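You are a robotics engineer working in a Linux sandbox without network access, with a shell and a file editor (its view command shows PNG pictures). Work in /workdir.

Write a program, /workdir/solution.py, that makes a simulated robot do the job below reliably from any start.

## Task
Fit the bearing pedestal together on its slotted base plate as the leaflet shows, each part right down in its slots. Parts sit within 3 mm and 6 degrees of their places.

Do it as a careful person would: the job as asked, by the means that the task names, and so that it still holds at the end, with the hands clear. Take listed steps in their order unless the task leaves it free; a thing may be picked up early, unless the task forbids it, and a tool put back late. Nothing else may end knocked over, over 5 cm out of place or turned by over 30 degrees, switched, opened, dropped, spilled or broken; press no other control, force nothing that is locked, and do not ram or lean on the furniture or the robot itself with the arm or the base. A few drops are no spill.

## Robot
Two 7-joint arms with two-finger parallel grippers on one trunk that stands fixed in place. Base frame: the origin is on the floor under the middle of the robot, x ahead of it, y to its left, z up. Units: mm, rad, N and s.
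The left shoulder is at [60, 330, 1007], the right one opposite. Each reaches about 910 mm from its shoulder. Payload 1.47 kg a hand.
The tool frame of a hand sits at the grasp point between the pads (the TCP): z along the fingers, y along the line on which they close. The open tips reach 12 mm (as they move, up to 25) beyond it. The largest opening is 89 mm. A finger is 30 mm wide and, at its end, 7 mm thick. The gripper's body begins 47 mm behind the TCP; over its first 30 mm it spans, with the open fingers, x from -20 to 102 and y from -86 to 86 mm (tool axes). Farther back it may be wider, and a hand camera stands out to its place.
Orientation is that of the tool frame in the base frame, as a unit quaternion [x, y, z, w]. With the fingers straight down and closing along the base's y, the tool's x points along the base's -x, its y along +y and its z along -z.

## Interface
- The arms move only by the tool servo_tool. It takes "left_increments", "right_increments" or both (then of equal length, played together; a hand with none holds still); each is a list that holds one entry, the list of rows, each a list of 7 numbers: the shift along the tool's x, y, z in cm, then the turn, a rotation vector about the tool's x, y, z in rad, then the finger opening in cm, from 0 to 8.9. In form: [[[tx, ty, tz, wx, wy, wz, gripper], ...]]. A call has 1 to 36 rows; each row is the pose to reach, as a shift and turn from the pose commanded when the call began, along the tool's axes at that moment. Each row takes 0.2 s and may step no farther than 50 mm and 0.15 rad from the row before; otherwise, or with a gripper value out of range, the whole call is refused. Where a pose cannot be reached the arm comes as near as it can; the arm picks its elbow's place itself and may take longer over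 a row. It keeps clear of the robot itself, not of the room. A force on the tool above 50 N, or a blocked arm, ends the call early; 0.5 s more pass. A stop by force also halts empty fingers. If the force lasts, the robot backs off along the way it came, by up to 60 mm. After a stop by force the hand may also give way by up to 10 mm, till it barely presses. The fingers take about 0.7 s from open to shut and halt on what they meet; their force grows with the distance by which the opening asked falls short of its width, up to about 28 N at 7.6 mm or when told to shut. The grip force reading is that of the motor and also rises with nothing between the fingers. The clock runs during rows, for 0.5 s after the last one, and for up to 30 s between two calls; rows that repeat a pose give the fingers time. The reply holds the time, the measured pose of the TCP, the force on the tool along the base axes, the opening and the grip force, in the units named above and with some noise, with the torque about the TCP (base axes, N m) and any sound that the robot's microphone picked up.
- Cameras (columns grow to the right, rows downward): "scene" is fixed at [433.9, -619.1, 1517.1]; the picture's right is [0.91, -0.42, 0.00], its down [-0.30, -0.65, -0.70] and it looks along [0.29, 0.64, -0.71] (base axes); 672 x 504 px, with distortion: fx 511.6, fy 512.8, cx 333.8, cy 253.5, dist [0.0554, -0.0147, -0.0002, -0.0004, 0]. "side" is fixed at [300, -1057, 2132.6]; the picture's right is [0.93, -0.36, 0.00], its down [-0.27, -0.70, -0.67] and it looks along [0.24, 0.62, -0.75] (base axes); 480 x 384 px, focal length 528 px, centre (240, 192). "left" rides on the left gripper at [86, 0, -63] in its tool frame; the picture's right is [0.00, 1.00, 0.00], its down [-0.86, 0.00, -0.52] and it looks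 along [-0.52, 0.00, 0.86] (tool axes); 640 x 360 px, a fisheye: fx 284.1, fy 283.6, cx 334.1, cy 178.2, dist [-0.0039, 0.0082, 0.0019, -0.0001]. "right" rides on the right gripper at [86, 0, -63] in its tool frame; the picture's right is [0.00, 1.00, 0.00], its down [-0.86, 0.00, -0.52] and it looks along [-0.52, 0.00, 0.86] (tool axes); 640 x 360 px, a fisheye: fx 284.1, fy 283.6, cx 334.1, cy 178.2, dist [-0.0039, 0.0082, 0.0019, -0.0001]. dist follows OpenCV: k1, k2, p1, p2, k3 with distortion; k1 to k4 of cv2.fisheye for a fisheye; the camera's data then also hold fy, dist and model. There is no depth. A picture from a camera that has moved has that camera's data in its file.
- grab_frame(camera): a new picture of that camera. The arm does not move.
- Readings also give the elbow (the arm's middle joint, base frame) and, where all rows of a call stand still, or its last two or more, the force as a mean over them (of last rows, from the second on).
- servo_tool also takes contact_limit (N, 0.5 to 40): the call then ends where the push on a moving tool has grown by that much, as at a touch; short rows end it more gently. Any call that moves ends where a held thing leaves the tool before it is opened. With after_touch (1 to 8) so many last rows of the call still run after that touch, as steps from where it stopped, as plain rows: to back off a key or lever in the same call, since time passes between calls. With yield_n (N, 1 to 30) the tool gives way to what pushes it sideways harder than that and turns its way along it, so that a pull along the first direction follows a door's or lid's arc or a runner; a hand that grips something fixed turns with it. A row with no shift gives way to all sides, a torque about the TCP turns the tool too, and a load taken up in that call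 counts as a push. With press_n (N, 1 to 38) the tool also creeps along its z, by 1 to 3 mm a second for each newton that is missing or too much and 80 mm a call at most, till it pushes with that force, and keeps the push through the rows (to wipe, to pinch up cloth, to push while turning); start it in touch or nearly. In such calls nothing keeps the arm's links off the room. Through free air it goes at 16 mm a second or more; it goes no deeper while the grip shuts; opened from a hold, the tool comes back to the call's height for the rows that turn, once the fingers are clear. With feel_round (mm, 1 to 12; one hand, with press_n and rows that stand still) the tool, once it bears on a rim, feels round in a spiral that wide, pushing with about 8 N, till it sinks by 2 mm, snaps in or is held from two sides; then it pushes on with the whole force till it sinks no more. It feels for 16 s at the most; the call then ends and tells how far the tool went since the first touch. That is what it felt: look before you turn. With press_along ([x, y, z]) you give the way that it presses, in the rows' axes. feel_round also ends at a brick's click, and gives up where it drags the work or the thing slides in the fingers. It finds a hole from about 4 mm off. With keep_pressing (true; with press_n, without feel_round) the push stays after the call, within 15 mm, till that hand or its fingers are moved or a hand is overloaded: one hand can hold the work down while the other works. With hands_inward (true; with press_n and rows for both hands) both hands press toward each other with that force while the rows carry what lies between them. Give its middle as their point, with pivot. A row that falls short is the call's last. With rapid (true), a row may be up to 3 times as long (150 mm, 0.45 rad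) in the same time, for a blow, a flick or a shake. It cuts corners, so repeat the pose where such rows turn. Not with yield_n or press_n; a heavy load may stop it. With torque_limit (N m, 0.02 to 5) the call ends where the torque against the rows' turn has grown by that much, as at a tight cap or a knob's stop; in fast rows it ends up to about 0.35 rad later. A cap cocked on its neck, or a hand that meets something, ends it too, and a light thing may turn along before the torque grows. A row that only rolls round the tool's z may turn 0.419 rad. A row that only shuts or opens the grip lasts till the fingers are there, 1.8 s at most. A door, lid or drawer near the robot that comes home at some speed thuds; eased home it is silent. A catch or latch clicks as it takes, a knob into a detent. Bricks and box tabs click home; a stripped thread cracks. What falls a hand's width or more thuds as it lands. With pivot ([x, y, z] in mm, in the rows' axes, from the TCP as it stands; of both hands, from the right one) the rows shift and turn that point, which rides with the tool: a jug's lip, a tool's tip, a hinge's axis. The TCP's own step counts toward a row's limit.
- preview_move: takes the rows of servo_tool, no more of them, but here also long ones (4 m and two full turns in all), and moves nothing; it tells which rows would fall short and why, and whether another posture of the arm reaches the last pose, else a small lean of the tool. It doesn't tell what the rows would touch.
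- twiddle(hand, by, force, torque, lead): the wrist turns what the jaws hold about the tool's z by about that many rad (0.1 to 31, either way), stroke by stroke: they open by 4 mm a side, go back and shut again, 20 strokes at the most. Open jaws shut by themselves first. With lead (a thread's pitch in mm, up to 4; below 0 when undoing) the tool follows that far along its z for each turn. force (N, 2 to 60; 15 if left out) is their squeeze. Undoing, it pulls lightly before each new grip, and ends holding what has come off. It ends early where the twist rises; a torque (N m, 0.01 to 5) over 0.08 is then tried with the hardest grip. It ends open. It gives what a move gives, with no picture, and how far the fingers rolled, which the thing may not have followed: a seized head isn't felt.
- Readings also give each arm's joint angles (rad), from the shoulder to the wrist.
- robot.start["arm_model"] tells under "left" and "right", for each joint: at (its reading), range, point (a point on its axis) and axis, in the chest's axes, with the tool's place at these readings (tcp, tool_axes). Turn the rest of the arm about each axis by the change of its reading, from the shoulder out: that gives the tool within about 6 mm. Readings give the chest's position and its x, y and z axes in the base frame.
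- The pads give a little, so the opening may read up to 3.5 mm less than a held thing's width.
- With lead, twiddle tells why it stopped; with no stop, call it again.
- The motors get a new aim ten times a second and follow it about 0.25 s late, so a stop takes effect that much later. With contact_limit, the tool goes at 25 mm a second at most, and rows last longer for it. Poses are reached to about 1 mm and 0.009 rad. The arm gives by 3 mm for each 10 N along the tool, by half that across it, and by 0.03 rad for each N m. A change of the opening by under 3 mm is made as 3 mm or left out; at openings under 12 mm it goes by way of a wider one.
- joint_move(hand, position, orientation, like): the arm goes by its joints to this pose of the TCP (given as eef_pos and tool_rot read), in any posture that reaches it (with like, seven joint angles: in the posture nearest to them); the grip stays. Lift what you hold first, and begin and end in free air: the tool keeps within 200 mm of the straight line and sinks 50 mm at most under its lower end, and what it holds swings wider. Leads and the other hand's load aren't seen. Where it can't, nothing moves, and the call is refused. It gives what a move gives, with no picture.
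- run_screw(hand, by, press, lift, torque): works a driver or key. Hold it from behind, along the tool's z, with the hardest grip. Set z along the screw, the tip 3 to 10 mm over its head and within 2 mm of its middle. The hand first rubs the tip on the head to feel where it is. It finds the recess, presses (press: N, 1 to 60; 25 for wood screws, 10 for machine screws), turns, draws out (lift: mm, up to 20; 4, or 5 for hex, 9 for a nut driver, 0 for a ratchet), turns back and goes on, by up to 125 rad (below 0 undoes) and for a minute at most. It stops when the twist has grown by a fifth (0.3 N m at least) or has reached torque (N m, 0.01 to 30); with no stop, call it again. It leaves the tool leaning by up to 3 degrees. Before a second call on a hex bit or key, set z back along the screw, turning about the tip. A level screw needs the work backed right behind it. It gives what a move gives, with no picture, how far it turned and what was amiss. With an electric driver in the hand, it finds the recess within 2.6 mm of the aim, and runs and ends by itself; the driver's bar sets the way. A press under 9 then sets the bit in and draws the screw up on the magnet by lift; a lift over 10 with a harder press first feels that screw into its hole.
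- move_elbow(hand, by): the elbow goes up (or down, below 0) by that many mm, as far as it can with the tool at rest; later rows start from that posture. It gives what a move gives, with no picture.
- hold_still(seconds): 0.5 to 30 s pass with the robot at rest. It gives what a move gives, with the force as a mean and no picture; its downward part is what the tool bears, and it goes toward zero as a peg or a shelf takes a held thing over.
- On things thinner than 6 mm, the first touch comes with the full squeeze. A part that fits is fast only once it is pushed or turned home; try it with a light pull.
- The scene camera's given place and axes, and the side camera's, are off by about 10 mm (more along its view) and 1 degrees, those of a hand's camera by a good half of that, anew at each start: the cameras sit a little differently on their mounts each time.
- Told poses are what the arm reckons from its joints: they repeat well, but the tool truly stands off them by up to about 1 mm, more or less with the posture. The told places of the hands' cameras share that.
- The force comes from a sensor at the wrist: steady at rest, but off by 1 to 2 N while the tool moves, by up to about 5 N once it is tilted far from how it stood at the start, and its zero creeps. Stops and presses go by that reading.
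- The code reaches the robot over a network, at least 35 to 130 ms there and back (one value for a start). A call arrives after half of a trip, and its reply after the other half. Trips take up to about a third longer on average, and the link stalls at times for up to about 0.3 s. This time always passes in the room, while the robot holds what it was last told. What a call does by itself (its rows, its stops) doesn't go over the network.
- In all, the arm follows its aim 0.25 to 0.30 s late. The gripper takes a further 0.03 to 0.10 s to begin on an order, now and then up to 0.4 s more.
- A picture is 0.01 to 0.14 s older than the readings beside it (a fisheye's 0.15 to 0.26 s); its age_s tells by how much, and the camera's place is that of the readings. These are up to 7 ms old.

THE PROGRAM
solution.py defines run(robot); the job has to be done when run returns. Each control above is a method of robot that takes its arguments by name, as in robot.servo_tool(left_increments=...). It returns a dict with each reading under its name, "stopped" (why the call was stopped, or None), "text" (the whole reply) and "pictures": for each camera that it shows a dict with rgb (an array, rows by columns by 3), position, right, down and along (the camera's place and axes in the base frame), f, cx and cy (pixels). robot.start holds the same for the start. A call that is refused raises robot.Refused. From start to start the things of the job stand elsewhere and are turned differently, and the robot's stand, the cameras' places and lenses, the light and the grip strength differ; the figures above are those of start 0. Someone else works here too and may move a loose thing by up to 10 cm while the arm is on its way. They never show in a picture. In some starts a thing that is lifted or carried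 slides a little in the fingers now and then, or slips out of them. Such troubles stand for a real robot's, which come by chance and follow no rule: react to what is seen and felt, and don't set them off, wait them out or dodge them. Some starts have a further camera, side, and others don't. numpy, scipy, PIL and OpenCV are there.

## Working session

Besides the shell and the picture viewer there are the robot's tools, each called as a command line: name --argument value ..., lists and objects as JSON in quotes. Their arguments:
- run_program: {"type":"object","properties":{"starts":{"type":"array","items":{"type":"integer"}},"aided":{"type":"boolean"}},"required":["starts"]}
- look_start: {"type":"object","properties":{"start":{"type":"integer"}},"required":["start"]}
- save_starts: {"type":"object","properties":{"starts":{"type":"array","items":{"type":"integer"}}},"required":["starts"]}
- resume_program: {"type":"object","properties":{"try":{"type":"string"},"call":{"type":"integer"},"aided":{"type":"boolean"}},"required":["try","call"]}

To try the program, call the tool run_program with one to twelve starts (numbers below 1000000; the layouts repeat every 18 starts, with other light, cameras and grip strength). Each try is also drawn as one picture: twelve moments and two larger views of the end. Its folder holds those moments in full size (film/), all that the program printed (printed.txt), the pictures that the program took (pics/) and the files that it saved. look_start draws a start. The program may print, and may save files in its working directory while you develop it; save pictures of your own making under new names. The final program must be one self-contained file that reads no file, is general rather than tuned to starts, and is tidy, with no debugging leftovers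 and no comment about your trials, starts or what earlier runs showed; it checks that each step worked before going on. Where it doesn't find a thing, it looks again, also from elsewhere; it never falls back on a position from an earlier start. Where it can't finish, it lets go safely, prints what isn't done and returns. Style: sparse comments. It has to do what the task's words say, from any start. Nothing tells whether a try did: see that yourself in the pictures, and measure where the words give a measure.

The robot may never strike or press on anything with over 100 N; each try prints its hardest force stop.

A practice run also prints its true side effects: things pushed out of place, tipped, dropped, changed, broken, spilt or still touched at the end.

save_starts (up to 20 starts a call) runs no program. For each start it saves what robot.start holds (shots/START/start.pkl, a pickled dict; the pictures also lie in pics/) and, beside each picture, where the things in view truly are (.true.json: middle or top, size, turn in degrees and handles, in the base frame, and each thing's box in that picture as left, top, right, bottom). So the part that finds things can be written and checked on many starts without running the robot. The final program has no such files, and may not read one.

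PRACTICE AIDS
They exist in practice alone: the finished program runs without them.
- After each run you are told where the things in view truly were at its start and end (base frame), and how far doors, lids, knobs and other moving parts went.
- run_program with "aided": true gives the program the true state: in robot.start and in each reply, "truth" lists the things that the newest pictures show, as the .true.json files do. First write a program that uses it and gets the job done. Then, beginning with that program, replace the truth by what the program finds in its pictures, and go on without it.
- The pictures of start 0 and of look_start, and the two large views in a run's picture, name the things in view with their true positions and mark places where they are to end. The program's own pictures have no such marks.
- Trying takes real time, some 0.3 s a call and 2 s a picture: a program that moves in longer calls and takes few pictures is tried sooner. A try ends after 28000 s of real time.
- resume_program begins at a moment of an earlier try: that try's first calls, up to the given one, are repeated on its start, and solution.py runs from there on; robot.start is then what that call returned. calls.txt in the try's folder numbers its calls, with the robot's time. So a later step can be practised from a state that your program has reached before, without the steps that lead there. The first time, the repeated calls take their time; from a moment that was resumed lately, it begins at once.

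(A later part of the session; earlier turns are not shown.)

```bash
cd /workdir; cat src/f_plan.py; ls dev runs | head -120
```

```text
# ---------------------------------------------------------------- planning

HOVER, APART, GRIPPER_GAP = 62.0, 140.0, 3.5
Move = collections.namedtuple("Move", "hand part grasp goal cost")
Nudge = collections.namedtuple("Nudge", "cost tool lead presses")


class Planner:
    def __init__(self, scene, hands):
        self.scene, self.hands, self.failures = scene, hands, collections.Counter()

    def clearance(self, part, pose, grasp, carrier=None):
        """The least room that the gripper has as it takes or leaves the part at this pose."""
        others = [t for t in self.scene.known(part, carrier or part) if t.holder not in self.hands]
        least = np.inf
        for opening, rise in ((grasp.width, 0), *((grasp.opening, rise) for rise in (0, 8, 20, 40, 70))):
            points, margins = gripper(opening)
            points = apply(backed(pose @ grasp.pose, rise), points)
            least = min(least, (self.scene.gap(points, others) - margins).min())
            if least < 0 or part.shape.distance(apply(inv(pose), points[margins > 1])).min() < 3:
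                return -1.0
        return least

    def stretch(self, hand, poses):
        """A cost that grows as the poses near the end of the arm's reach, and is infinite under the table's top."""
        room = np.minimum(hand.chain.room(poses), hand.chain.room(poses + frame(HOVER * Z, np.zeros((3, 3)))) + 6)
        lowest = poses[..., 2, 3] + (poses[..., 2, :3] @ gripper(26)[0][::12].T).min(-1)
        possible = (room > 3) & (lowest > self.scene.table - 8) & (poses[..., 2, 2] < -0.2)
        return np.where(possible, (np.maximum(0, 35 - room) / 25) ** 2, np.inf)

    def effort(self, hand, part, pose, grasp, carrier=None):
        room, tool = self.clearance(part, pose, grasp, carrier), pose @ grasp.pose
        return np.inf if room < 0 else 0.3 * max(0.0, 3 - room) + hand.chain.solve([tool, backed(tool, 25)])[1].max()

    def price(self, grasp):
        return grasp.cost + 2 * self.failures[id(grasp)]

    def choose(self, parts, goals, grasps, goal_costs=0.0, carrier=None):
        """The best way for one hand to bring one of these parts to one of these poses, if there is any."""
        goals, poses = np.array(goals), np.array([g.pose for g in grasps])
        ways, costs = [], []
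        for part, hand in itertools.product(parts, self.hands):
            if part.holder is hand and hand.uses(grasps):
                options = [(hand.hold, 0.0)]
            elif part.holder in self.hands or hand.load:
                continue
            else:
                options = zip(grasps, self.stretch(hand, part.pose @ poses))
            for grasp, stretch in options:
                if np.isfinite(stretch):
                    ways.append((hand, part, grasp))
                    costs.append(self.price(grasp) + stretch + goal_costs + self.stretch(hand, goals @ grasp.pose))
        costs = np.reshape(costs, (len(ways), len(goals)))

        @functools.cache
        def taking(i):
            hand, part, grasp = ways[i]
            return 0.0 if part.holder is hand else self.effort(hand, part, part.pose, grasp)

        best, least, tried = None, np.inf, 0
        for i, k in zip(*np.unravel_index(np.argsort(costs, None), costs.shape)):
            if costs[i, k] >= least or tried > (400 if best is None else 40):
                break
            if costs[i, k] + taking(i) < least:
                tried += 1
                hand, part, grasp = ways[i]
                total = costs[i, k] + taking(i) + self.effort(hand, part, goals[k], grasp, carrier)
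                if total < least:
                    best, least = Move(hand, part, grasp, goals[k], total), total
        return best

    def options(self, part, poses, grasps, pose_costs=0.0):
        """For each hand, its better ways to hold the part at one of these poses."""
        poses, moves = np.array(poses), []
        for hand in self.hands:
            costs = np.array([self.price(g) + pose_costs + self.stretch(hand, poses @ g.pose) for g in grasps])
            found = []
            for i in np.argsort(costs.min(1)):
                for k in np.argsort(costs[i])[:4]:
                    if len(found) < 80 and np.isfinite(costs[i, k]):
                        cost = costs[i, k] + self.effort(hand, part, poses[k], grasps[i])
                        if np.isfinite(cost):
                            found.append(Move(hand, part, grasps[i], poses[k], cost))
                            break
            moves += found
        return sorted(moves, key=lambda m: m.cost)

    def relay(self, part, goals, grasps, goal_costs=0.0):
        """Moves that pass the part from hand to hand till one of these grasps sets it down at one of these poses."""
        every, lasts = part.kind.all_grasps, self.options(part, goals, grasps, goal_costs)
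        held = part.holder in self.hands
        firsts = [Move(part.holder, part, part.holder.hold, None, 0.0)] if held else self.options(part, [part.pose], every)
        chains = [(a, c) for a in firsts for c in lasts if a.hand is not c.hand]
        for hand in self.hands:
            middles = [Move(hand.other, part, g, None, self.price(g) + 3) for g in every if g.cost < 5]
            chains += itertools.product([m for m in firsts if m.hand is hand][:5], middles, [m for m in lasts if m.hand is hand][:8])
        gaps, best, least = {}, None, np.inf
        for chain in sorted(chains, key=lambda c: sum(m.cost for m in c)):
            cost, pairs = sum(m.cost for m in chain), list(itertools.pairwise(chain))
            if cost >= least:
                break
            for a, b in pairs:
                key = id(a.grasp), id(b.grasp)
                if cost < least and key not in gaps:
                    gaps[key] = self.between_grippers(a.grasp, b.grasp)
                cost += 0.3 * max(0, 10 - gaps[key]) if cost < least and gaps[key] > GRIPPER_GAP else np.inf
            if cost < least and all(self.meeting(a.hand, a.grasp, b.grasp) is not None for a, b in pairs):
                best, least = chain, cost
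        return best

    def route(self, parts, goals, grasps, goal_costs=0.0, passing=True):
        move = self.choose(parts, goals, grasps, goal_costs)
        if move or not passing:
            return move and [move]
        return next(filter(None, (self.relay(part, goals, grasps, goal_costs) for part in parts)), None)

    def spots(self, part, reserved):
        """Poses at which the part can wait on the table, and how little each suits."""
        scene = self.scene
        vacancy = scene.vacancy([(t.shape, t.pose) for t in scene.known(part) if t.holder not in self.hands] + reserved)
        places = GRID[::8, ::8].reshape(-1, 2)
        far = np.min([np.linalg.norm(places - hand.chain.points[0, :2], axis=1) for hand in self.hands], 0)
        sides = [np.eye(4)] if part.kind in (TOPS, BOSSES) else [UPRIGHT, inv(UPRIGHT)]
        rests = [(flat(0, 0, 0, yaw) @ side, 0.0) for yaw in np.radians(np.arange(0, 360, 30)) for side in sides]
        if part.kind is BOSSES and part.pose[2, 2] < 0.5:
            rests += [(flat(0, 0, 0, yaw) @ LYING @ turn, 4 + np.cos(yaw))
                      for yaw in np.radians(np.arange(90, 271, 45)) for turn in BOSSES.turns]
        poses, costs = [], []
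        for rest, extra in rests:
            points = apply(rest, part.shape.points)
            outline = places[:, None] + points[::1 + len(points) // 50, :2]
            gap, inside = vacancy(outline).min(1), scene.on_table(outline).min(1)
            cost = (np.maximum(0, 45 - gap) / 12 + np.maximum(0, 45 - inside) / 20 + np.maximum(0, far - 620) / 25
                    + np.linalg.norm(places - part.pose[:2, 3], axis=1) / 300 + extra)
            cost[(gap < 14) | (inside < 8) | (far > 690)] = np.inf
            for i in np.argsort(cost)[:6]:
                if np.isfinite(cost[i]):
                    poses.append(shifted(rest, [*places[i], scene.table - points[:, 2].min()]))
                    costs.append(cost[i])
        return poses, np.array(costs)

    def slides(self, part, others):
        """Straight ways for a loose part toward freer ground within reach: cost, bearing and length."""
        scene, points, centre = self.scene, apply(part.pose, part.shape.points), apply(part.pose, part.shape.middle)
        relief = scene.relief([(t.shape, t.pose) for t in others])
        vacancy = {level: cv2.distanceTransform(np.uint8(relief < level + 3), cv2.DIST_L2, 5) * CELL for level in (0, 8, 18)}
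        nearest = min((scene.base, scene.large, scene.small), key=lambda t: t.shape.distance(apply(inv(t.pose), centre)))
        slides = []
        for bearing in heading(nearest.pose) + np.radians(np.arange(0, 360, 15)):
            path = np.arange(0, 225, 5)[:, None] * rot(Z, bearing)[:, 0]
            gaps = scene.gap(points[::2] + path[:, None] + 2 * Z, others).min(1)
            blocked = np.cumsum(np.clip(min(gaps[0], 0) - gaps, 0, 2))
            for i in (4, 7, 10, 14, 19, 25, 33, 44):
                end, middle = (points + path[i])[:, :2], (centre + path[i])[:2]
                level = min(vacancy, key=lambda level: abs(level - relief[tuple(cells(middle))]))
                cramped = np.maximum(0, 22 - vacancy[level][tuple(cells(end).T)])
                far = min(np.linalg.norm(middle - hand.chain.points[0, :2]) for hand in self.hands)
                if scene.on_table(middle) > 40:
                    slides.append((cramped.mean() / 2 + cramped.max() / 8 + max(0, far - 660) / 12 + i / 16 + blocked[i] / 2
                                   + max(0, 70 - scene.on_table(middle)) / 15, bearing, 5 * i))
        return slides

    def presses(self, part):
        """Poses of the shut fingers on the face of a plate that lies flat on the table."""
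        points, skin = apply(part.pose, part.shape.points), gripper(0)[0]
        if part.kind is BOSSES or points[:, 2].max() > self.scene.table + 2 * part.shape.half.min() + 3:
            return
        for azimuth, lean, offset in itertools.product(range(0, 360, 30), (0, 15, 30, 45), (0, 0.35, -0.35)):
            R = pointing(*np.radians([azimuth, lean]))
            tip = skin[skin @ R[2] < (skin @ R[2]).min() + 0.1].mean(0)
            face = apply(part.pose, part.shape.middle + offset * part.shape.half * X) + part.shape.half.min() * Z
            yield Nudge(lean / 30 + 3 * abs(offset), frame(face - R @ tip, R), 0.0, True)

    def pushes(self, part, bearing):
        """Poses of the shut fingers just behind a part that is to go this way."""
        axes = flat(*apply(part.pose, part.shape.middle)[:2], 0, bearing)
        ahead, side, height = apply(inv(axes) @ part.pose, part.shape.points).T
        levels = np.arange(max(height.min(), self.scene.table) + 1.8, height.max() - 2, 8)
        for azimuth, lean, level in itertools.product(np.radians(range(0, 360, 30)), (0, 15, 30), levels):
            R = pointing(azimuth, np.radians(lean))
            skin = gripper(0)[0] @ R.T
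            rise = level - skin[:, 2].min()
            foot = skin[skin[:, 2] + rise < height.max() + 1]
            offsets = np.arange(-26, 27, 2)
            outside = np.maximum(foot[:, 1].min() + offsets[:, None] - side, side - foot[:, 1].max() - offsets[:, None])
            met = np.where((outside < -1) & (height > level + 2), ahead, np.inf)
            for offset, beside, row in zip(offsets, outside, met):
                if np.isfinite(row.min()):
                    touching, start = side[row < row.min() + 4], ahead[beside < 2].min() - 3
                    cost = (max(touching.min(), -touching.max(), 0) / 6 + abs(offset) / 20 + lean / 30
                            + (level - levels[0]) / 25 + 0.5 * np.cos(azimuth) ** 2 + 0.7 * abs(np.sin(2 * azimuth)))
                    yield Nudge(0.3 + cost, axes @ frame((start - foot[:, 0].max(), offset, rise), R), row.min() - start, False)

    def nudge(self, part):
        """A hand, where its shut fingers begin, and their stroke, for a loose part that can't be gripped as it lies."""
        scene, others = self.scene, [t for t in self.scene.known(part) if t.holder not in self.hands]
        skin, margins = gripper(0)
        self.failures[part] += 1
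        rng, spread = np.random.default_rng(self.failures[part]), 0.8 * (self.failures[part] - 1)

        def free(poses, step):
            points = skin[::step] @ poses[:, :3, :3].transpose(0, 2, 1) + poses[:, None, :3, 3]
            return (scene.gap(points, others) - margins[::step]).min(1) > 0.2

        @functools.cache
        def starts(bearing):
            nudges = sorted([*self.presses(part), *self.pushes(part, bearing)], key=lambda n: n.cost)
            poses = np.array([n.tool for n in nudges]).reshape(-1, 4, 4)
            usable = np.isfinite([self.stretch(hand, poses) for hand in self.hands]).any(0)
            usable[usable] = free(poses[usable], 23)
            return list(itertools.compress(nudges, usable))

        best, least = None, np.inf
        slides = sorted((cost + spread * rng.random(), *rest) for cost, *rest in self.slides(part, others))
        for cost, bearing, length in slides[:70]:
            way = rot(Z, bearing)[:, 0]
            for nudge in starts(bearing)[:150] if cost < least else ():
                if cost + nudge.cost >= least:
                    break
                stroke = way * (length + nudge.lead)
                poses = np.array([shifted(nudge.tool, s * stroke) for s in np.linspace(0, 1, 2 + length // 8)]
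                                 + [shifted(nudge.tool, s * stroke + z * Z) for s in (0, 1) for z in (15, 35)])
                if free(poses, 23).all() and free(poses, 1).all():
                    for hand in self.hands:
                        total = cost + nudge.cost + self.stretch(hand, poses).max()
                        if not hand.load and total < least and hand.chain.solve(poses[::3])[1].max() < 3:
                            best, least = (hand, nudge, stroke), total
        return best

    def needs(self, holder):
        """The plain tool poses at which the remaining work on this holder is done, each with its hand."""
        scene, needs = self.scene, []
        for kind in KINDS[:-1]:
            parts = [t for t in scene.waiting(kind) if t in scene.known() and holder in (scene.base, t.holder)]
            if parts:
                picks = np.array([levelled(t.pose) @ kind.plain for t in parts])
                hand = max(self.hands, key=lambda h: h.chain.room(picks).min())
                poses = [holder.pose @ p @ kind.plain for p in scene.open_places(kind)] if holder is scene.base else picks
                needs += [(hand, backed(pose, 25)) for pose in poses]
        return needs

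    def room(self, holder, shifts):
        moved = np.zeros((len(shifts), 4, 4))
        moved[:, :3, 3] = shifts
        return np.min([hand.chain.room(pose + moved) for hand, pose in self.needs(holder)] + [np.full(len(shifts), 16)], 0)

    def shift(self, holder):
        """The slide that brings the work on this holder within reach, and how far it nudges the plate rest."""
        scene, now = self.scene, self.room(holder, [np.zeros(3)])[0]
        best, least = (np.zeros(3), 0.0), -8 * now - 45
        if now > 5:
            return best
        shifts = np.array([(x, y, 0.0) for x in range(-220, 61, 5) for y in range(-200, 201, 5)])
        length = np.linalg.norm(shifts, axis=1)
        costs = length - 8 * self.room(holder, shifts)
        walls = scene.vacancy([(t.shape, t.pose) for t in scene.known(holder, scene.rest) if t.kind is None])
        rest = scene.vacancy([(t.shape, t.pose) for t in scene.known() if t is scene.rest])
        rim = apply(holder.pose, holder.shape.points)[:, :2]
        for i in np.argsort(costs):
            if costs[i] >= least:
                break
            path = rim + np.linspace(0, 1, 2 + int(length[i] / 4))[:, None, None] * shifts[i, :2]
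            if (scene.on_table(path[-1]).min() < -60 or scene.on_table(path[-1].mean(0)) < 70
                    or (walls(path) < np.minimum(walls(rim) - CELL, 9)).any()):
                continue
            nudge = length[i] * np.maximum.accumulate((rest(path) < CELL).any(1)).mean()
            if nudge < 36 and costs[i] + 3 * nudge < least:
                best, least = (shifts[i], nudge), costs[i] + 3 * nudge
        return best

    def swept(self, holder, shift):
        return [(holder.shape, shifted(holder.pose, s * shift)) for s in np.linspace(0, 1, 2 + int(np.linalg.norm(shift) / 15))]

    def between_grippers(self, one, other):
        """The room between two grippers on one part, as the second comes and the first goes."""
        least = np.inf
        for a, b in ((one, other), (other, one)):
            still = cKDTree(apply(a.pose, gripper(a.width)[0]))
            for opening, back in ((b.width, 0), (b.opening, 0), (b.opening, 15), (b.opening, 40)):
                points, margins = gripper(opening)
                points = apply(b.pose @ frame(-back * Z), points)
                least = min(least, (still.query(points, distance_upper_bound=30)[0] - margins).min())
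                if least < GRIPPER_GAP:
                    return least
        return least

    def meeting(self, giver, given, taken):
        """A pose of the part over the table at which both hands can hold it."""
        across = unit(taken.pose[:3, 2] - given.pose[:3, 2]) * giver.side
        first = unit(np.cross(across, [0.3, 0.5, 0.8]))
        level = np.array([first, across, np.cross(first, across)])
        centre = (given.pose[:3, 3] + taken.pose[:3, 3]) / 2
        poses = np.array([frame((x, 0, z), rot(X, roll) @ rot(Y, pitch) @ level) @ frame(-centre)
                          for x in (600, 660) for z in (960, 1010) for roll in (0, 0.3, -0.3)
                          for pitch in np.radians(np.arange(0, 360, 20))])
        cost = poses[:, 2, 3] / 100
        for hand, grasp in ((giver, given), (giver.other, taken)):
            for tools in (poses @ grasp.pose, frame(APART * hand.side * Y) @ poses @ grasp.pose @ frame(-HOVER * Z)):
                skins = gripper(40)[0][::8] @ tools[:, :3, :3].transpose(0, 2, 1) + tools[:, None, :3, 3]
                cost = cost + hand.chain.solve(tools)[1] + np.maximum(0, tools[:, 2, 2] + 0.5)
                cost[(skins[..., 2].min(1) < TRAVEL) | (skins[..., 0].max(1) > 780)] = np.inf
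        return poses[cost.argmin()] if np.isfinite(cost.min()) else None
dev:
an1.py
cal1.py
cal2.py
cover.pkl
cover.py
d0.py
d1.py
drops.pkl
drops.py
h1.py
held.py
lay.py
lib0.py
m17.pkl
o2.py
o3.py
p1.py
p2.py
p3.py
p4.py
patch.py
phys.py
q1.py
q2.py
r1.py
rescue.py
scene0.pkl
scene1.pkl
scene10.pkl
scene11.pkl
scene12.pkl
scene13.pkl
scene14.pkl
scene15.pkl
scene16.pkl
scene17.pkl
scene2.pkl
scene3.pkl
scene4.pkl
scene5.pkl
scene6.pkl
scene7.pkl
scene8.pkl
scene9.pkl
sheet.py
surv.py
t1.py
t10.py
t11.py
t12.py
t13.py
t2.py
t3.py
t4.py
t5.py
t6.py
t7.py
t8.py
v0.py
v1.py
x1.py
x2.py
x3.py
x_common.py
xs.pkl
y1.py

runs:
002_start1
003_start0
004_start17
005_start17
006_start17
007_start0
007_start1
007_start2
007_start3
007_start4
007_start5
007_start6
007_start7
007_start8
008_start10
008_start11
008_start12
008_start13
008_start14
008_start15
008_start16
008_start17
008_start9
009_start17
010_start17
011_start17
012_start17
013_start17
014_start17
015_start17
016_start16
017_start0
017_start1
017_start10
017_start12
017_start13
017_start17
017_start3
017_start9
018_start12
019_start12
020_start12
021_start12
022_start12
023_start0
023_start1
023_start12
023_start2
023_start3
023_start4
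023_start5
```

```bash
cd /workdir; cat dev/d0.py dev/d1.py dev/held.py; cat dev/phys.py dev/rescue.py
```

```text
import pickle,glob,json,time,sys
for f in('a_geom','b_parts','c_view','d_scene','e_hand','f_plan'): exec(open(f'/workdir/src/{f}.py').read())
class H:
    def __init__(s,x=np.zeros(6)): s.mount=NOMINAL_MOUNT@twist(x)
def loadviews(path,hands):
    st,log=pickle.load(open(path,'rb')); V=[]; last=st
    for n,k,r in log:
        if 'left_eef_pos' in r: last=r
        if n=='grab_frame' and k['camera'] in hands:
            h=k['camera']; v=View(r['pictures'][h],last[h+'_eef_pos'],last[h+'_grip_width'],hands[h]); v.name=h; v.r=last; v.truth=r.get('truth'); V.append(v)
    return st,V
def save(n,im): cv2.imwrite('/workdir/pics/'+n+'.png',np.ascontiguousarray(im[...,::-1]))
def draw(v,items,s=2,others=None,crop=None):
    im=cv2.resize(np.asarray(v.picture['rgb']),None,fx=s,fy=s,interpolation=cv2.INTER_CUBIC); allp=[]
    for k,(sh,T) in enumerate(items):
        P,uv,n=v.trace(sh,T,[o for o in (others if others is not None else items) if o[1] is not T])
        if not len(P): continue
        off,c=v.crossings(uv,n,1.5); ok=np.abs(off).min(1)<.7; allp.append(uv)
        for p,o in zip(uv,ok): cv2.circle(im,tuple(int(x) for x in ((p+.5)*s-.5)*8),8,(0,255,0) if o else (255,0,0),-1,cv2.LINE_AA,3)
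    if crop and allp:
        c=(np.vstack(allp).min(0)+np.vstack(allp).max(0))/2*s
        im=cv2.getRectSubPix(im,crop,(float(int(c[0])),float(int(c[1]))))
    return im
def tile(ims,cols):
    ims=list(ims)
    while len(ims)%cols: ims.append(ims[0]*0)
    return np.vstack([np.hstack(ims[i:i+cols]) for i in range(0,len(ims),cols)])
def show(T): return f"{T[:3,3].round(2)} yaw {np.degrees(heading(T)):.2f} up {np.degrees(T[2,:2]).round(2)}"
def ortho(v,T,w,h,s=4):
    U,W=np.meshgrid((np.arange(int(w*s))+.5)/s-w/2,h/2-(np.arange(int(h*s))+.5)/s)
    uv=v.project(apply(T,np.stack([U,W,0*U],-1))).astype(np.float32)
    return cv2.remap(np.asarray(v.picture['rgb']),uv[...,0],uv[...,1],cv2.INTER_CUBIC)
np.set_printoptions(suppress=True,linewidth=160)
def survey(k,hands=None):
    hands=hands or {h:H() for h in HANDS}
    out,truth=pickle.load(open(glob.glob(f'/workdir/runs/00[78]_start{k}/views.pkl')[0],'rb'))
    V=[]
    for tag,h,p,tcp,op,q in out:
        v=View(p,tcp,op,hands[h]); v.tag,v.name=tag,h; V.append(v)
    return V,truth,hands
exec(open('/workdir/dev/lay.py').read()); exec(open('/workdir/src/g_job.py').read())
import os
class R: Refused=ValueError
def replay(run):
    """job + the views of a run, each with the believed state at that time"""
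    k=int(run.split('start')[1]); r=R(); r.start=pickle.load(open(f'/workdir/shots/{k%18}/start.pkl','rb')); j=Job(r); V=[]
    pics=sorted(p for p in glob.glob(f'/workdir/runs/{run}/pics/*.png') if not os.path.basename(p).startswith('000'))
    f=open(f'/workdir/runs/{run}/views.pkl','rb'); recs=[]
    while True:
        try: recs.append(pickle.load(f))
        except EOFError: break
    pics=[p for p in pics]; P={}
    for p in pics:
        m=json.load(open(p[:-4]+'.json')); P.setdefault(tuple(np.round(m['position'],1)),[]).append(p)
    for rec in recs:
        n,name,pic,tcp,op,mount,things,poses,outline=rec
        c=P[tuple(np.round(pic['position'],1))]; path=c.pop(0) if len(c)>1 else c[0]
        pic['rgb']=cv2.imread(path)[...,::-1].copy(); h=j.hands[name=='right']; h.mount=mount
        v=View(pic,tcp,op,h); v.n,v.name,v.things,v.poses,v.outline,v.path=n,name,things,poses,outline,path; V.append(v)
    return j,V
def restore(j,v):
    S=j.scene; S.outline=v.outline; by={t.name:t for t in S.things[:6]}|{h.name:h for h in j.hands}
    j.reply=dict(j.reply)
    for h,T in zip(j.hands,v.poses): j.reply[h.name+'_eef_pos']=T[:3,3]; j.reply[h.name+'_tool_rot']=Rotation.from_matrix(T[:3,:3]).as_quat()
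    for t,(at,holder) in zip(S.things,v.things): t.at,t.holder=at,by[holder] if holder else None
    return S
import sys,re,numpy as np
np.set_printoptions(suppress=True,precision=2,linewidth=200)
for r in sys.argv[1:]:
    a=np.array([[float(x) for x in re.findall(r'-?\d+\.?\d*(?:e-?\d+)?',l)] for l in open(r+'/log.txt') if '   held ' in l])
    if len(a):
        print(r,len(a),'share min',a[:,1].min(),'count min',a[:,2].min(),'max dev',np.abs(a[:,3:]).max(0))
        for x in a:
            if x[1]<.6 or np.abs(x[3:]).max()>1: print('  ',x)
"""my own small physics bench: drops of parts among the measured shapes"""
exec(open('/workdir/dev/d1.py').read())
import mujoco
def slabs(loops):
    xs=np.unique(np.round(np.concatenate([l[:,0] for l in loops]),3)); out=[]
        if b-a<.05: continue
        m=(a+b)/2; cuts=[]
        for l in loops:
            for p,q in zip(l,np.roll(l,-1,0)):
                if (p[0]-m)*(q[0]-m)<0:
                    y=lambda x:p[1]+(q[1]-p[1])*(x-p[0])/(q[0]-p[0]); cuts.append((y(m),y(a),y(b)))
        cuts.sort()
        out+=[np.array([(a,u[1]),(b,u[2]),(b,v[2]),(a,v[1])]) for u,v in zip(cuts[::2],cuts[1::2])]
    merged=[]
    for p in out:
        for i,q in enumerate(merged):
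            h=cv2.convexHull(np.float32(np.vstack([p,q])))[:,0]
            if abs(cv2.contourArea(h)-cv2.contourArea(np.float32(p))-cv2.contourArea(np.float32(q)))<.3: merged[i]=h.astype(float); break
        else: merged.append(p)
    return merged
def pieces(shape):
    out=[]
    for p in shape.prisms:
        loops=p.loops[:1] if shape is not BASE else [l for l in p.loops if len(l)==4]
        for poly in slabs(loops): out.append(apply(p.place,np.array([(*xy,z) for xy in poly for z in(p.low,p.high)])))
    return out
SH={id(s):n for n,s in dict(BASE=BASE,WEB=WEB,RIB=RIB,GUSSET=GUSSET,LUG=LUG,TOP=TOP,BOSS=BOSS,LB=LARGE_BOARD,SB=SMALL_BOARD,REST=REST,LEAF=LEAFLET).items()}
PIECES={}
def fmt(v): return ' '.join(f'{x:.6g}' for x in np.ravel(v))
def quat(T): return np.roll(Rotation.from_matrix(T[:3,:3]).as_quat(),1)
def place(T): return f'pos="{fmt(T[:3,3]/1000)}" quat="{fmt(quat(T))}"'
class World:
    def __init__(s,S,free,extra='',extra_top='',mu=.5):
        meshes,bodies=[],[]; done=set()
        for t in S.known():
            n=SH[id(t.shape)]; PIECES.setdefault(n,None)
            if PIECES[n] is None: PIECES[n]=pieces(t.shape)
            if n not in done: done.add(n); meshes+=[f'<mesh name="{n}{i}" vertex="{fmt(p/1000)}"/>' for i,p in enumerate(PIECES[n])]
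            g=''.join(f'<geom type="mesh" mesh="{n}{i}"/>' for i in range(len(PIECES[n])))
            bodies.append(f'<body {"name=%s"%chr(34)+"part"+chr(34) if t is free else ""} {place(t.pose)}>{"<freejoint/>" if t is free else ""}{g}</body>')
        lo,hi=S.outline.min(0),S.outline.max(0)
        xml=f'''<mujoco><option timestep="0.001" cone="elliptic" impratio="5" integrator="implicitfast"/><default><geom density="7850" friction="{mu} .005 .0002" solref="0.004 1" solimp=".95 .99 .0005"/></default>
<asset>{"".join(meshes)}</asset><worldbody><geom type="box" priority="1" condim="6" friction=".25 .002 .0003" pos="{fmt(np.r_[(lo+hi)/2,720]/1000)}" size="{fmt(np.r_[(hi-lo)/2,20]/1000)}"/>{"".join(bodies)}{extra}</worldbody>{extra_top}</mujoco>'''
        s.m=mujoco.MjModel.from_xml_string(xml); s.d=mujoco.MjData(s.m); s.b=s.m.body('part').id; mujoco.mj_forward(s.m,s.d)
    def pose(s): return frame(s.d.xpos[s.b]*1000,s.d.xmat[s.b].reshape(3,3))
    def drop(s,T,v,w):
        s.d.qpos[:7]=np.r_[T[:3,3]/1000,quat(T)]; s.d.qvel[:6]=np.r_[v/1000,w]
        for i in range(25):
            mujoco.mj_step(s.m,s.d,100)
            if i>4 and np.abs(s.d.qvel[:6]).max()<.01 or s.d.xpos[s.b][2]<.6: break
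        return s.pose().copy()
def stage(k,n,rng):
    """layout k with n parts fitted; the next part and its place"""
    S=load(k); r=R(); r.start=pickle.load(open(f'/workdir/shots/{k}/start.pkl','rb')); j=Job(r); j.scene=j.planner.scene=S; P=j.planner
    d=P.shift(S.base)[0]
    for t in (S.top,*S.bosses):
        vac=S.vacancy([(BASE,S.base.pose),*P.swept(S.base,d),*[(x.shape,x.pose) for x in S.things if x.holder in (S.large,S.small)]])
        if vac(apply(t.pose,t.shape.points)[:,:2]).min()<10:
            poses,c=P.spots(t,P.swept(S.base,d)); t.put(poses[c.argmin()])
    if n: S.base.at=shifted(S.base.at,d)
    for h in (S.base,S.large,S.small,S.rest): h.at=flat(*h.at[:2,3],740-h.shape.points[:,2].min(),heading(h.at))
    i=0
    for kind in KINDS:
        parts=[t for t in S.things if t.kind is kind]; places=list(kind.places); rng.shuffle(parts); places=[places[x] for x in rng.permutation(len(places))]
        for t,p in zip(parts,places):
            if i==n: return j,t,p
            t.at,t.holder=p,S.base; i+=1
def case(c):
    k,n,i,state=c; S=load(k); r=R(); r.start=pickle.load(open(f'/workdir/shots/{k}/start.pkl','rb')); j=Job(r); j.scene=j.planner.scene=S
    for t,(at,h) in zip(S.things,state): t.at,t.holder=at,None if h is None else S.things[h]
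    return j,S.things[i]
def where(S,t):
    P=apply(t.pose,t.shape.points); n=(t.pose[:3,:3]@t.shape.prisms[0].place[:3,2])[2]
    if P[:,2].min()<735: return 'floor'
    touch=sorted({(o.holder or o).name.split()[-1 if 'board' in (o.holder or o).name else 0]+('+' if o.holder else '') for o in S.known(t) if o.shape.distance(apply(inv(o.pose),P)).min()<1})
    c=apply(inv(S.base.pose),apply(t.pose,t.shape.middle))
    if abs(c[0])<95 and abs(c[1])<17 and c[2]<55 and sum(x.kind is WEBS for x in S.parts(S.base))==2: touch=['CHANNEL']
    return ('flat ' if abs(n)>.97 else 'tilt ' if abs(n)>.1 else 'upright ')+','.join(touch)
def zoom(S,t,label='',s=1.3,size=240,extra=(),centre=None):
    im=np.full((size,size,3),(205,230,205),np.uint8); c=apply(t.pose,t.shape.middle) if centre is None else centre
    px=lambda p:np.c_[size/2-(p[:,1]-c[1])*s,size/2-(p[:,0]-c[0])*s]
    cv2.polylines(im,[px(S.outline).astype(np.int32)],True,(0,0,0))
    for o in sorted(S.known(),key=lambda o:(o is t,apply(o.pose,o.shape.points)[:,2].max())):
        n=SH[id(o.shape)]; PIECES[n]=PIECES.get(n) or pieces(o.shape)
        for p in PIECES[n]:
            P=apply(o.pose,p); col=(255,90,90) if o is t else {'base plate':(150,150,170),'top plate':(90,90,220),'boss':(200,0,200),'leaflet':(240,240,240)}.get(o.name,(230,190,120) if 'board' in o.name or 'rest' in o.name else (0,0,0))
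            cv2.fillConvexPoly(im,cv2.convexHull((px(P)*16).astype(np.int32)),col,cv2.LINE_AA,4)
    P=apply(t.pose,t.shape.points)
    for p,z in zip(px(P),P[:,2]-P[:,2].min()): cv2.circle(im,(int(p[0]),int(p[1])),1,(int(min(255,z*5)),int(min(255,z*5)),0),-1)
    for P,col in extra:
        for p in px(P): cv2.circle(im,(int(p[0]),int(p[1])),1,col,-1)
    cv2.putText(im,label,(3,14),0,.45,(0,0,160),1); cv2.rectangle(im,(0,0),(size-1,size-1),(255,255,255)); return im
def graspable(j,t):
    P=j.planner; G=t.kind.all_grasps; poses=np.array([g.pose for g in G]); best=None
    for h in j.hands:
        st=P.stretch(h,t.pose@poses)+[g.cost for g in G]
        for i in np.argsort(st):
            if not np.isfinite(st[i]): break
            if np.isfinite(P.effort(h,t,t.pose,G[i])):
                if best is None or st[i]<best[0]: best=(st[i],h,G[i])
                break
    return best
def hand_xml(T,opening,closing=False):
    def geoms(boxes): return ''.join(f'<geom type="box" density="100" friction=".5" pos="{fmt((a+b)/2000)}" size="{fmt((b-a)/2000)}"/>' for a,b in boxes)
    B=finger_boxes(opening); Rt=T[:3,:3].T
    J=''.join(f'<joint name="h{i}" type="slide" axis="{fmt(Rt[:,i])}" damping="80" armature="1"/>' for i in range(3))
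    F=''.join(f'<body gravcomp="1"><joint name="f{i}" type="slide" axis="0 {s} 0" damping="200" armature=".2"/>{geoms(B[4*i:4*i+3])}</body>' for i,s in enumerate((-1,1))) if closing else geoms(B[:3]+B[4:7])
    act=''.join(f'<position joint="h{i}" kp="1500"/>' for i in range(3))+('<motor joint="f0"/><motor joint="f1"/>' if closing else '')
    eq='<equality><joint joint1="f0" joint2="f1" solref="0.004 1"/></equality>' if closing else ''
    return f'<body name="hand" gravcomp="1" {place(T)}>{J}<inertial mass=".3" pos="0 0 0" diaginertia=".01 .01 .01"/>{F}</body>',f'<actuator>{act}</actuator>{eq}'
def go(W,to,limit=99,speed=40):
    a=W.d.ctrl[:3].copy(); n=int(np.linalg.norm(to/1000-a)*1000/speed*100)+1; way=unit(to/1000-a)
    for i in range(n):
        W.d.ctrl[:3]=a+(to/1000-a)*(i+1)/n; mujoco.mj_step(W.m,W.d,10)
        if (W.d.actuator_force[:3]-80*W.d.qvel[-W.m.nu:][:3])@way>limit: W.d.ctrl[:3]=W.d.qpos[-W.m.nu:][:3]; return True
    mujoco.mj_step(W.m,W.d,200)
def do_nudge(S,t,n,stroke,rng):
    T=shifted(n.tool,35*Z+rng.normal(0,.5,3)); W=World(S,t,*hand_xml(T,0))
    if n.presses: go(W,-45*Z,4); here=W.d.qpos[-3:]*1000-8.7*Z; go(W,here); go(W,here+stroke); stopped=False
    else: stopped=go(W,-35*Z,4); here=W.d.ctrl[:3]*1000; stopped=go(W,here+stroke,6) or stopped
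    go(W,W.d.ctrl[:3]*1000+60*Z,speed=100); mujoco.mj_step(W.m,W.d,500); return W.pose().copy(),stopped
def do_grasp(S,t,g,rng):
    T=t.pose@g.pose@twist(np.r_[rng.normal(0,.5,3),rng.normal(0,.01,3)]); T=shifted(T,(tip_depth(g.width)-tip_depth(g.opening))*T[:3,2]*0)
    x,top=hand_xml(T@frame((tip_depth(g.width)-tip_depth(g.opening))*Z),g.opening,True); W=World(S,t,x,top)
    W.d.ctrl[3:]=10; mujoco.mj_step(W.m,W.d,500); W.d.ctrl[3:]=28; mujoco.mj_step(W.m,W.d,200)
    op=g.opening-W.d.qpos[-2:].sum()*1000; hit=go(W,110*Z,30,speed=100)
    return op,untwist(inv(shifted(t.pose,110*Z))@W.pose()),hit
exec(open('/workdir/dev/phys.py').read())
C=pickle.load(open('/workdir/dev/drops.pkl','rb')); res=pickle.load(open('/workdir/dev/cover.pkl','rb')); rng=np.random.default_rng(0); half=int(sys.argv[1]); only=list(map(int,sys.argv[2:]))
for i,(c,(w,ok)) in enumerate(zip(C,res)):
    if (i in only if only else i%2==half and not ok and w!='floor' and c[1]<11):
        j,t=case(c); S,P=j.scene,j.planner; log=[]; ims=[]; t0=time.time(); good=False
        for k in range(6):
            r=P.nudge(t)
            if r is None: log.append('none'); ims.append(zoom(S,t,f'{i} none',1.0,240)); break
            h,n,stroke=r; sk=apply(n.tool,gripper(0)[0]); sk=sk[sk[:,2]<sk[:,2].min()+6]
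            ims.append(zoom(S,t,f'{i} {where(S,t)}',1.0,240,[(sk,(0,0,255)),(sk+stroke,(0,160,0))]))
            E,stopped=do_nudge(S,t,n,stroke,rng); log.append(f"{'P' if n.presses else 'S'}{np.linalg.norm(stroke):.0f}>{np.linalg.norm(apply(E,t.shape.middle)-apply(t.pose,t.shape.middle)):.0f}{'!' if stopped else ''}"); t.put(E)
            if where(S,t)=='floor': log.append('FLOOR'); break
            if graspable(j,t): good=True; break
        print(i,t.name,w,good,log,f'{time.time()-t0:.0f}s',flush=True); pickle.dump(ims,open(f'/tmp/res{i}.pkl','wb'))
```

```bash
cd /workdir; ls runs/023_start0 runs/023_start0/pics | head -40; grep -v "^      " runs/023_start0/log.txt | cut -c1-220 | head -90; du -sh runs; df -h /workdir
```

```text
runs/023_start0:
calls.txt
film
film.png
log.txt
pics
printed.txt
solution.py
views.pkl

runs/023_start0/pics:
000_left.json
000_left.png
000_right.json
000_right.png
000_scene.json
000_scene.png
000_side.json
000_side.png
005_left.json
005_left.png
010_left.json
010_left.png
014_left.json
014_left.png
017_left.json
017_left.png
022_left.json
022_left.png
028_left.json
028_left.png
034_left.json
034_left.png
040_left.json
040_left.png
046_right.json
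046_right.png
051_right.json
051_right.png
055_right.json
[33] calibrate -> left 4 [-0.01 -5.79 11.23 -0.28  0.21  0.53]
[67] calibrate -> right 4 [ 0.51  2.08 -1.87 -0.3   0.08 -0.22]
[67] seek leaflet 16
[67] candidates ->  | 0.92 118 [963. -86. 873.]
[67] seek -> [ 900.8 -104.   740.1] yaw 16.3 up [ 0. -0.] None
[67] seek base plate 16
[67] candidates ->  | 0.70 1867 [665.  42. 745.]
[67] seek -> [665.2  42.4 749. ] yaw 167.2 up [-0.  -0.1] None
[67] seek large board 16
[67] candidates ->  | 0.72 2315 [745. 286. 749.]  | 0.40 2262 [747. 285. 751.]  | 0.35 2455 [761. 285. 748.]
[67] seek -> [744.7 285.6 757.5] yaw -90.1 up [-0.1 -0.1] None
[67] seek small board 16
[67] candidates ->  | 0.82 2397 [ 664. -264.  749.]
[67] seek -> [ 664.3 -264.   757.9] yaw -115.5 up [-0.2 -0.1] None
[67] seek top plate 16
[67] candidates ->  | 0.77 972 [594. 126. 758.]  | 0.77 972 [594. 126. 758.]  | 0.77 972 [594. 126. 758.]
[67] seek -> [594.4 125.8 761.8] yaw 62.8 up [2.9 1.4] None
[67] seek plate rest 16
[67] candidates ->  | 0.72 787 [583. 255. 750.]
[67] seek -> [583.3 255.4 757.6] yaw 93.9 up [ 0.1 -0. ] None
[67] seek boss 16
[67] candidates ->  | 0.83 182 [696.  53. 761.]  | 0.65 159 [865. 203. 753.]  | 0.56 25 [765. 351. 770.]  | 0.41 17 [820. 359. 771.]
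[67] seek -> [695.9  53.4 756. ] yaw 0.0 up [-0.  0.] None
[67] seek boss 16
[67] candidates ->  | 0.65 159 [865. 203. 753.]  | 0.56 25 [765. 351. 770.]  | 0.41 17 [820. 359. 771.]  | 0.38 24 [825. 347. 771.]
[67] seek -> [865.  202.5 747.6] yaw -0.0 up [ 0.  -0.1] None
[67] review -> 
[67] park boss
[67] take_hold left boss [695.9  53.4 756. ] yaw 0.0 up [-0.  0.] grasp [ 0.   0.  28.4] [ 0.  0. -1.] 26 0.00 goal [560. -80. 747.] yaw -60.0 up [0. 0.]
[68]     split [ 516.1 -247.7  974.6] yaw -90.2 up [ 7.1 -6.6] 143.15 891.08 746.93
[75]     locate boss 0.86 65 [-0.12 -0.55  0.32 -0.11 -0.03 -0.  ]
[78] take_hold -> True 25.80 [-0.23  0.09  0.19  0.03 -0.07 -0.1 ] [0.1 0.  0.3]
[85]     held 0.92 49 [ 0.02  0.27 -0.11 -0.03  0.02 -0.  ] 0.92 49 [ 0.02  0.27 -0.11 -0.03  0.02 -0.  ]
[88]     parked [ 0.43 -0.38  1.42]
[90] park top plate
[90] take_hold left top plate [594.4 125.8 761.8] yaw 62.8 up [2.9 1.4] grasp [ 0.  0. 14.] [ 0.  0. -1.] 58 0.00 goal [620. 520. 748.] yaw 180.0 up [0. 0.]
[96]     locate top plate 0.83 338 [-0.11 -0.24 -0.28  0.32 -0.1  -0.  ]
[99] take_hold -> True 58.10 [ 0.11  0.24  0.28 -0.01 -0.29 -0.08] [ 0.  -0.2  0.2]
[106]     held 0.80 276 [-0.2   0.22 -0.59 -0.09  0.15 -0.04] 0.79 276 [-0.19  0.22 -0.64 -0.1   0.17 -0.04]
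[109]     parked [0.13 0.68 1.41]
[111] drag large board [-45.  40.   0.] [744.7 285.6 757.5] yaw -90.1 up [-0.1 -0.1]
[111] take_hold left web [752.7 285.5 757.5] yaw -90.1 up [-0.1 -0.1] grasp [ 0.    0.   35.89] [ 0.  0. -1.] 5 0.00 goal [707.7 325.5 757.5] yaw -90.1 up [-0.1 -0.1]
[117]     locate large board 0.43 820 [ 0.01 -2.29 -0.18  0.13  0.13 -0.11]
[117] TROUBLE the large board is not where it was
[146] review -> 
[146] drag large board [-45.  40.   0.] [744.4 284.9 758.9] yaw -90.1 up [-0.1 -0. ]
[146] take_hold left web [752.4 284.9 758.9] yaw -90.1 up [-0.1 -0. ] grasp [ 0.    0.   35.89] [ 0.  0. -1.] 5 0.00 goal [707.4 324.9 758.9] yaw -90.1 up [-0.1 -0. ]
[152]     locate large board 0.79 703 [-0.09  0.25  0.74  0.19 -0.12 -0.06]
[155] take_hold -> True 4.90 [-0.08  0.09  0.14  0.18  0.14  0.01] [-0.2  0.   0.6]
[158]     dragged [ 1.3 -3.5  4.5] [-0.03 -0.06 -0.05] [ 2.39 -3.58  3.84]
[165]     locate large board 0.69 715 [ 0.32  0.23  0.86  0.56 -0.14 -0.19]
[165] drag -> [700.3 324.7 760.5] yaw -90.5 up [0.1 0.6]
[194] review -> 
[194] take_hold left web [708.  324.3 759.9] yaw -90.4 up [-0.   0.5] grasp [ 0.    0.   53.89] [ 0.  0. -1.] 5 0.00 goal [660.5  23.5 748.8] yaw -12.8 up [-0.1  0.1]
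[199]     locate large board 0.72 687 [-0.45  0.31  1.33  0.28 -0.06 -0.02]
[202] take_hold -> True 4.90 [-0.42  0.06  0.21  0.22 -0.06  0.06] [-0.8  0.2  0.9]
[204] seat left web [ 0. 19.  0.] yaw 180.0 up [0. 0.]
[208]     held 0.66 86 [ 0.07  0.41  0.18  0.12 -0.35  0.08] 0.21 98 [-10.62  -0.     4.6   -0.07   6.81   0.04]
[208]     locate base plate 0.83 412 [-0.25  0.06  0.24 -0.02  0.04 -0.08]
[212]     held 0.76 87 [-0.26  0.08  0.38 -0.05 -0.44  0.01] 0.85 88 [-1.14  0.02  1.23  0.14 -1.96  0.13]
[212]     locate base plate 0.84 326 [ 0.04 -0.04  0.27 -0.01  0.   -0.01]
[214]     touch [-0.39 -0.17  1.88] [ 0.3 -0.3 -2.3]
[216]     pressed True [-0.08 -0.19  1.59] [ 0.6 -0.1 -1.6]
[220]     locate base plate 0.82 558 [ 0.11 -0.08 -0.11 -0.12 -0.01 -0.08]
[220] drag base plate [-85.  15.   0.] [664.8  42.1 749.2] yaw 167.0 up [ 0.1 -0.3]
[220] take_hold left web [660.6  23.5 749.1] yaw -13.0 up [-0.1  0.3] grasp [ 0.    0.   35.89] [ 0.  0. -1.] 5 0.00 goal [575.6  38.5 749.1] yaw -13.0 up [-0.1  0.3]
[224]     locate base plate 0.81 533 [-0.25  0.16  0.11 -0.08 -0.03  0.02]
[227] take_hold -> True 4.90 [0.42 0.1  0.21 0.03 0.29 0.13] [-0.2  1.9  1.1]
[230]     dragged [7.3 0.1 1.6] [ 0.01 -0.22 -0.14] [ 5.22 -0.01  3.71]
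[237]     locate base plate 0.80 509 [-2.01  0.25 -0.1  -0.13 -0.04 -0.19]
[237] drag -> [582.9  56.5 749.2] yaw 166.5 up [ 0.  -0.1]
[237] take_hold left web [760.5 324.3 762.4] yaw -90.5 up [0.  3.9] grasp [ 0.    0.   53.89] [ 0.  0. -1.] 5 0.00 goal [587.3  74.9 749.3] yaw 166.5 up [ 0.  -0.1]
[242]     locate large board 0.58 553 [-0.09  1.67 -0.57 -0.09  0.15  0.11]
[245] take_hold -> True 4.90 [-0.06  1.15  0.11 -0.14  0.05 -0.08] [-2.8  0.1  0.9]
[247] seat left web [ -0. -19.   0.] yaw 0.0 up [ 0. -0.]
[251]     held 0.73 84 [-0.2   0.39  0.37 -0.   -0.43  0.07] 0.77 93 [-0.28  0.38 -1.44  0.13 -3.38  0.14]
[251]     locate base plate 0.74 618 [ 0.28 -0.05 -0.25 -0.01 -0.02  0.01]
[255]     held 0.86 86 [-0.22  0.01  0.32  0.04 -0.4   0.01] 0.79 91 [ 0.27 -0.04 -1.46  0.08 -3.36  0.11]
[255]     locate base plate 0.85 369 [-0.29  0.25  0.09  0.01  0.06 -0.02]
[257]     touch [ 0.25 -0.07  7.21] [-0.7  0.  -4. ]
[258]     felt [ 0.84 -0.4   0.51] None
[260]     pressed True [ 0.62 -0.76  0.51] [-0.6  0.4 -2. ]
[264]     locate base plate 0.83 646 [ 1.87 -0.82 -0.02 -0.05 -0.12 -2.83]
[264] drag large board [ 44.6  -40.02  -0.  ] [702.  324.8 760.6] yaw -90.4 up [-0.1  0.7]
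[264] take_hold left lug [650.1 355.2 760.1] yaw -0.4 up [0.7 0.1] grasp [ 0.    0.   35.89] [ 0.  0. -1.] 5 0.00 goal [694.7 315.1 760.1] yaw -0.4 up [0.7 0.1]
[270]     locate large board 0.84 327 [ 0.27  0.59 -1.09 -0.07  0.05 -0.32]
[273] take_hold -> True 4.90 [ 0.32 -0.07  0.13 -0.05 -0.06 -0.02] [-0.2  0.9  0.4]
[276]     dragged [-0.6  2.4  7.9] [0.08 0.05 0.02] [1.18 0.67 4.02]
[283]     locate large board 0.81 326 [-0.34  0.83 -0.4  -0.01  0.24  0.41]
[283] drag -> [748.6 285.2 759.2] yaw -90.3 up [-0.2 -0. ]
1.3G	runs
Filesystem      Size  Used Avail Use% Mounted on
/dev/vda        252G  2.9G   79G   4% /
```

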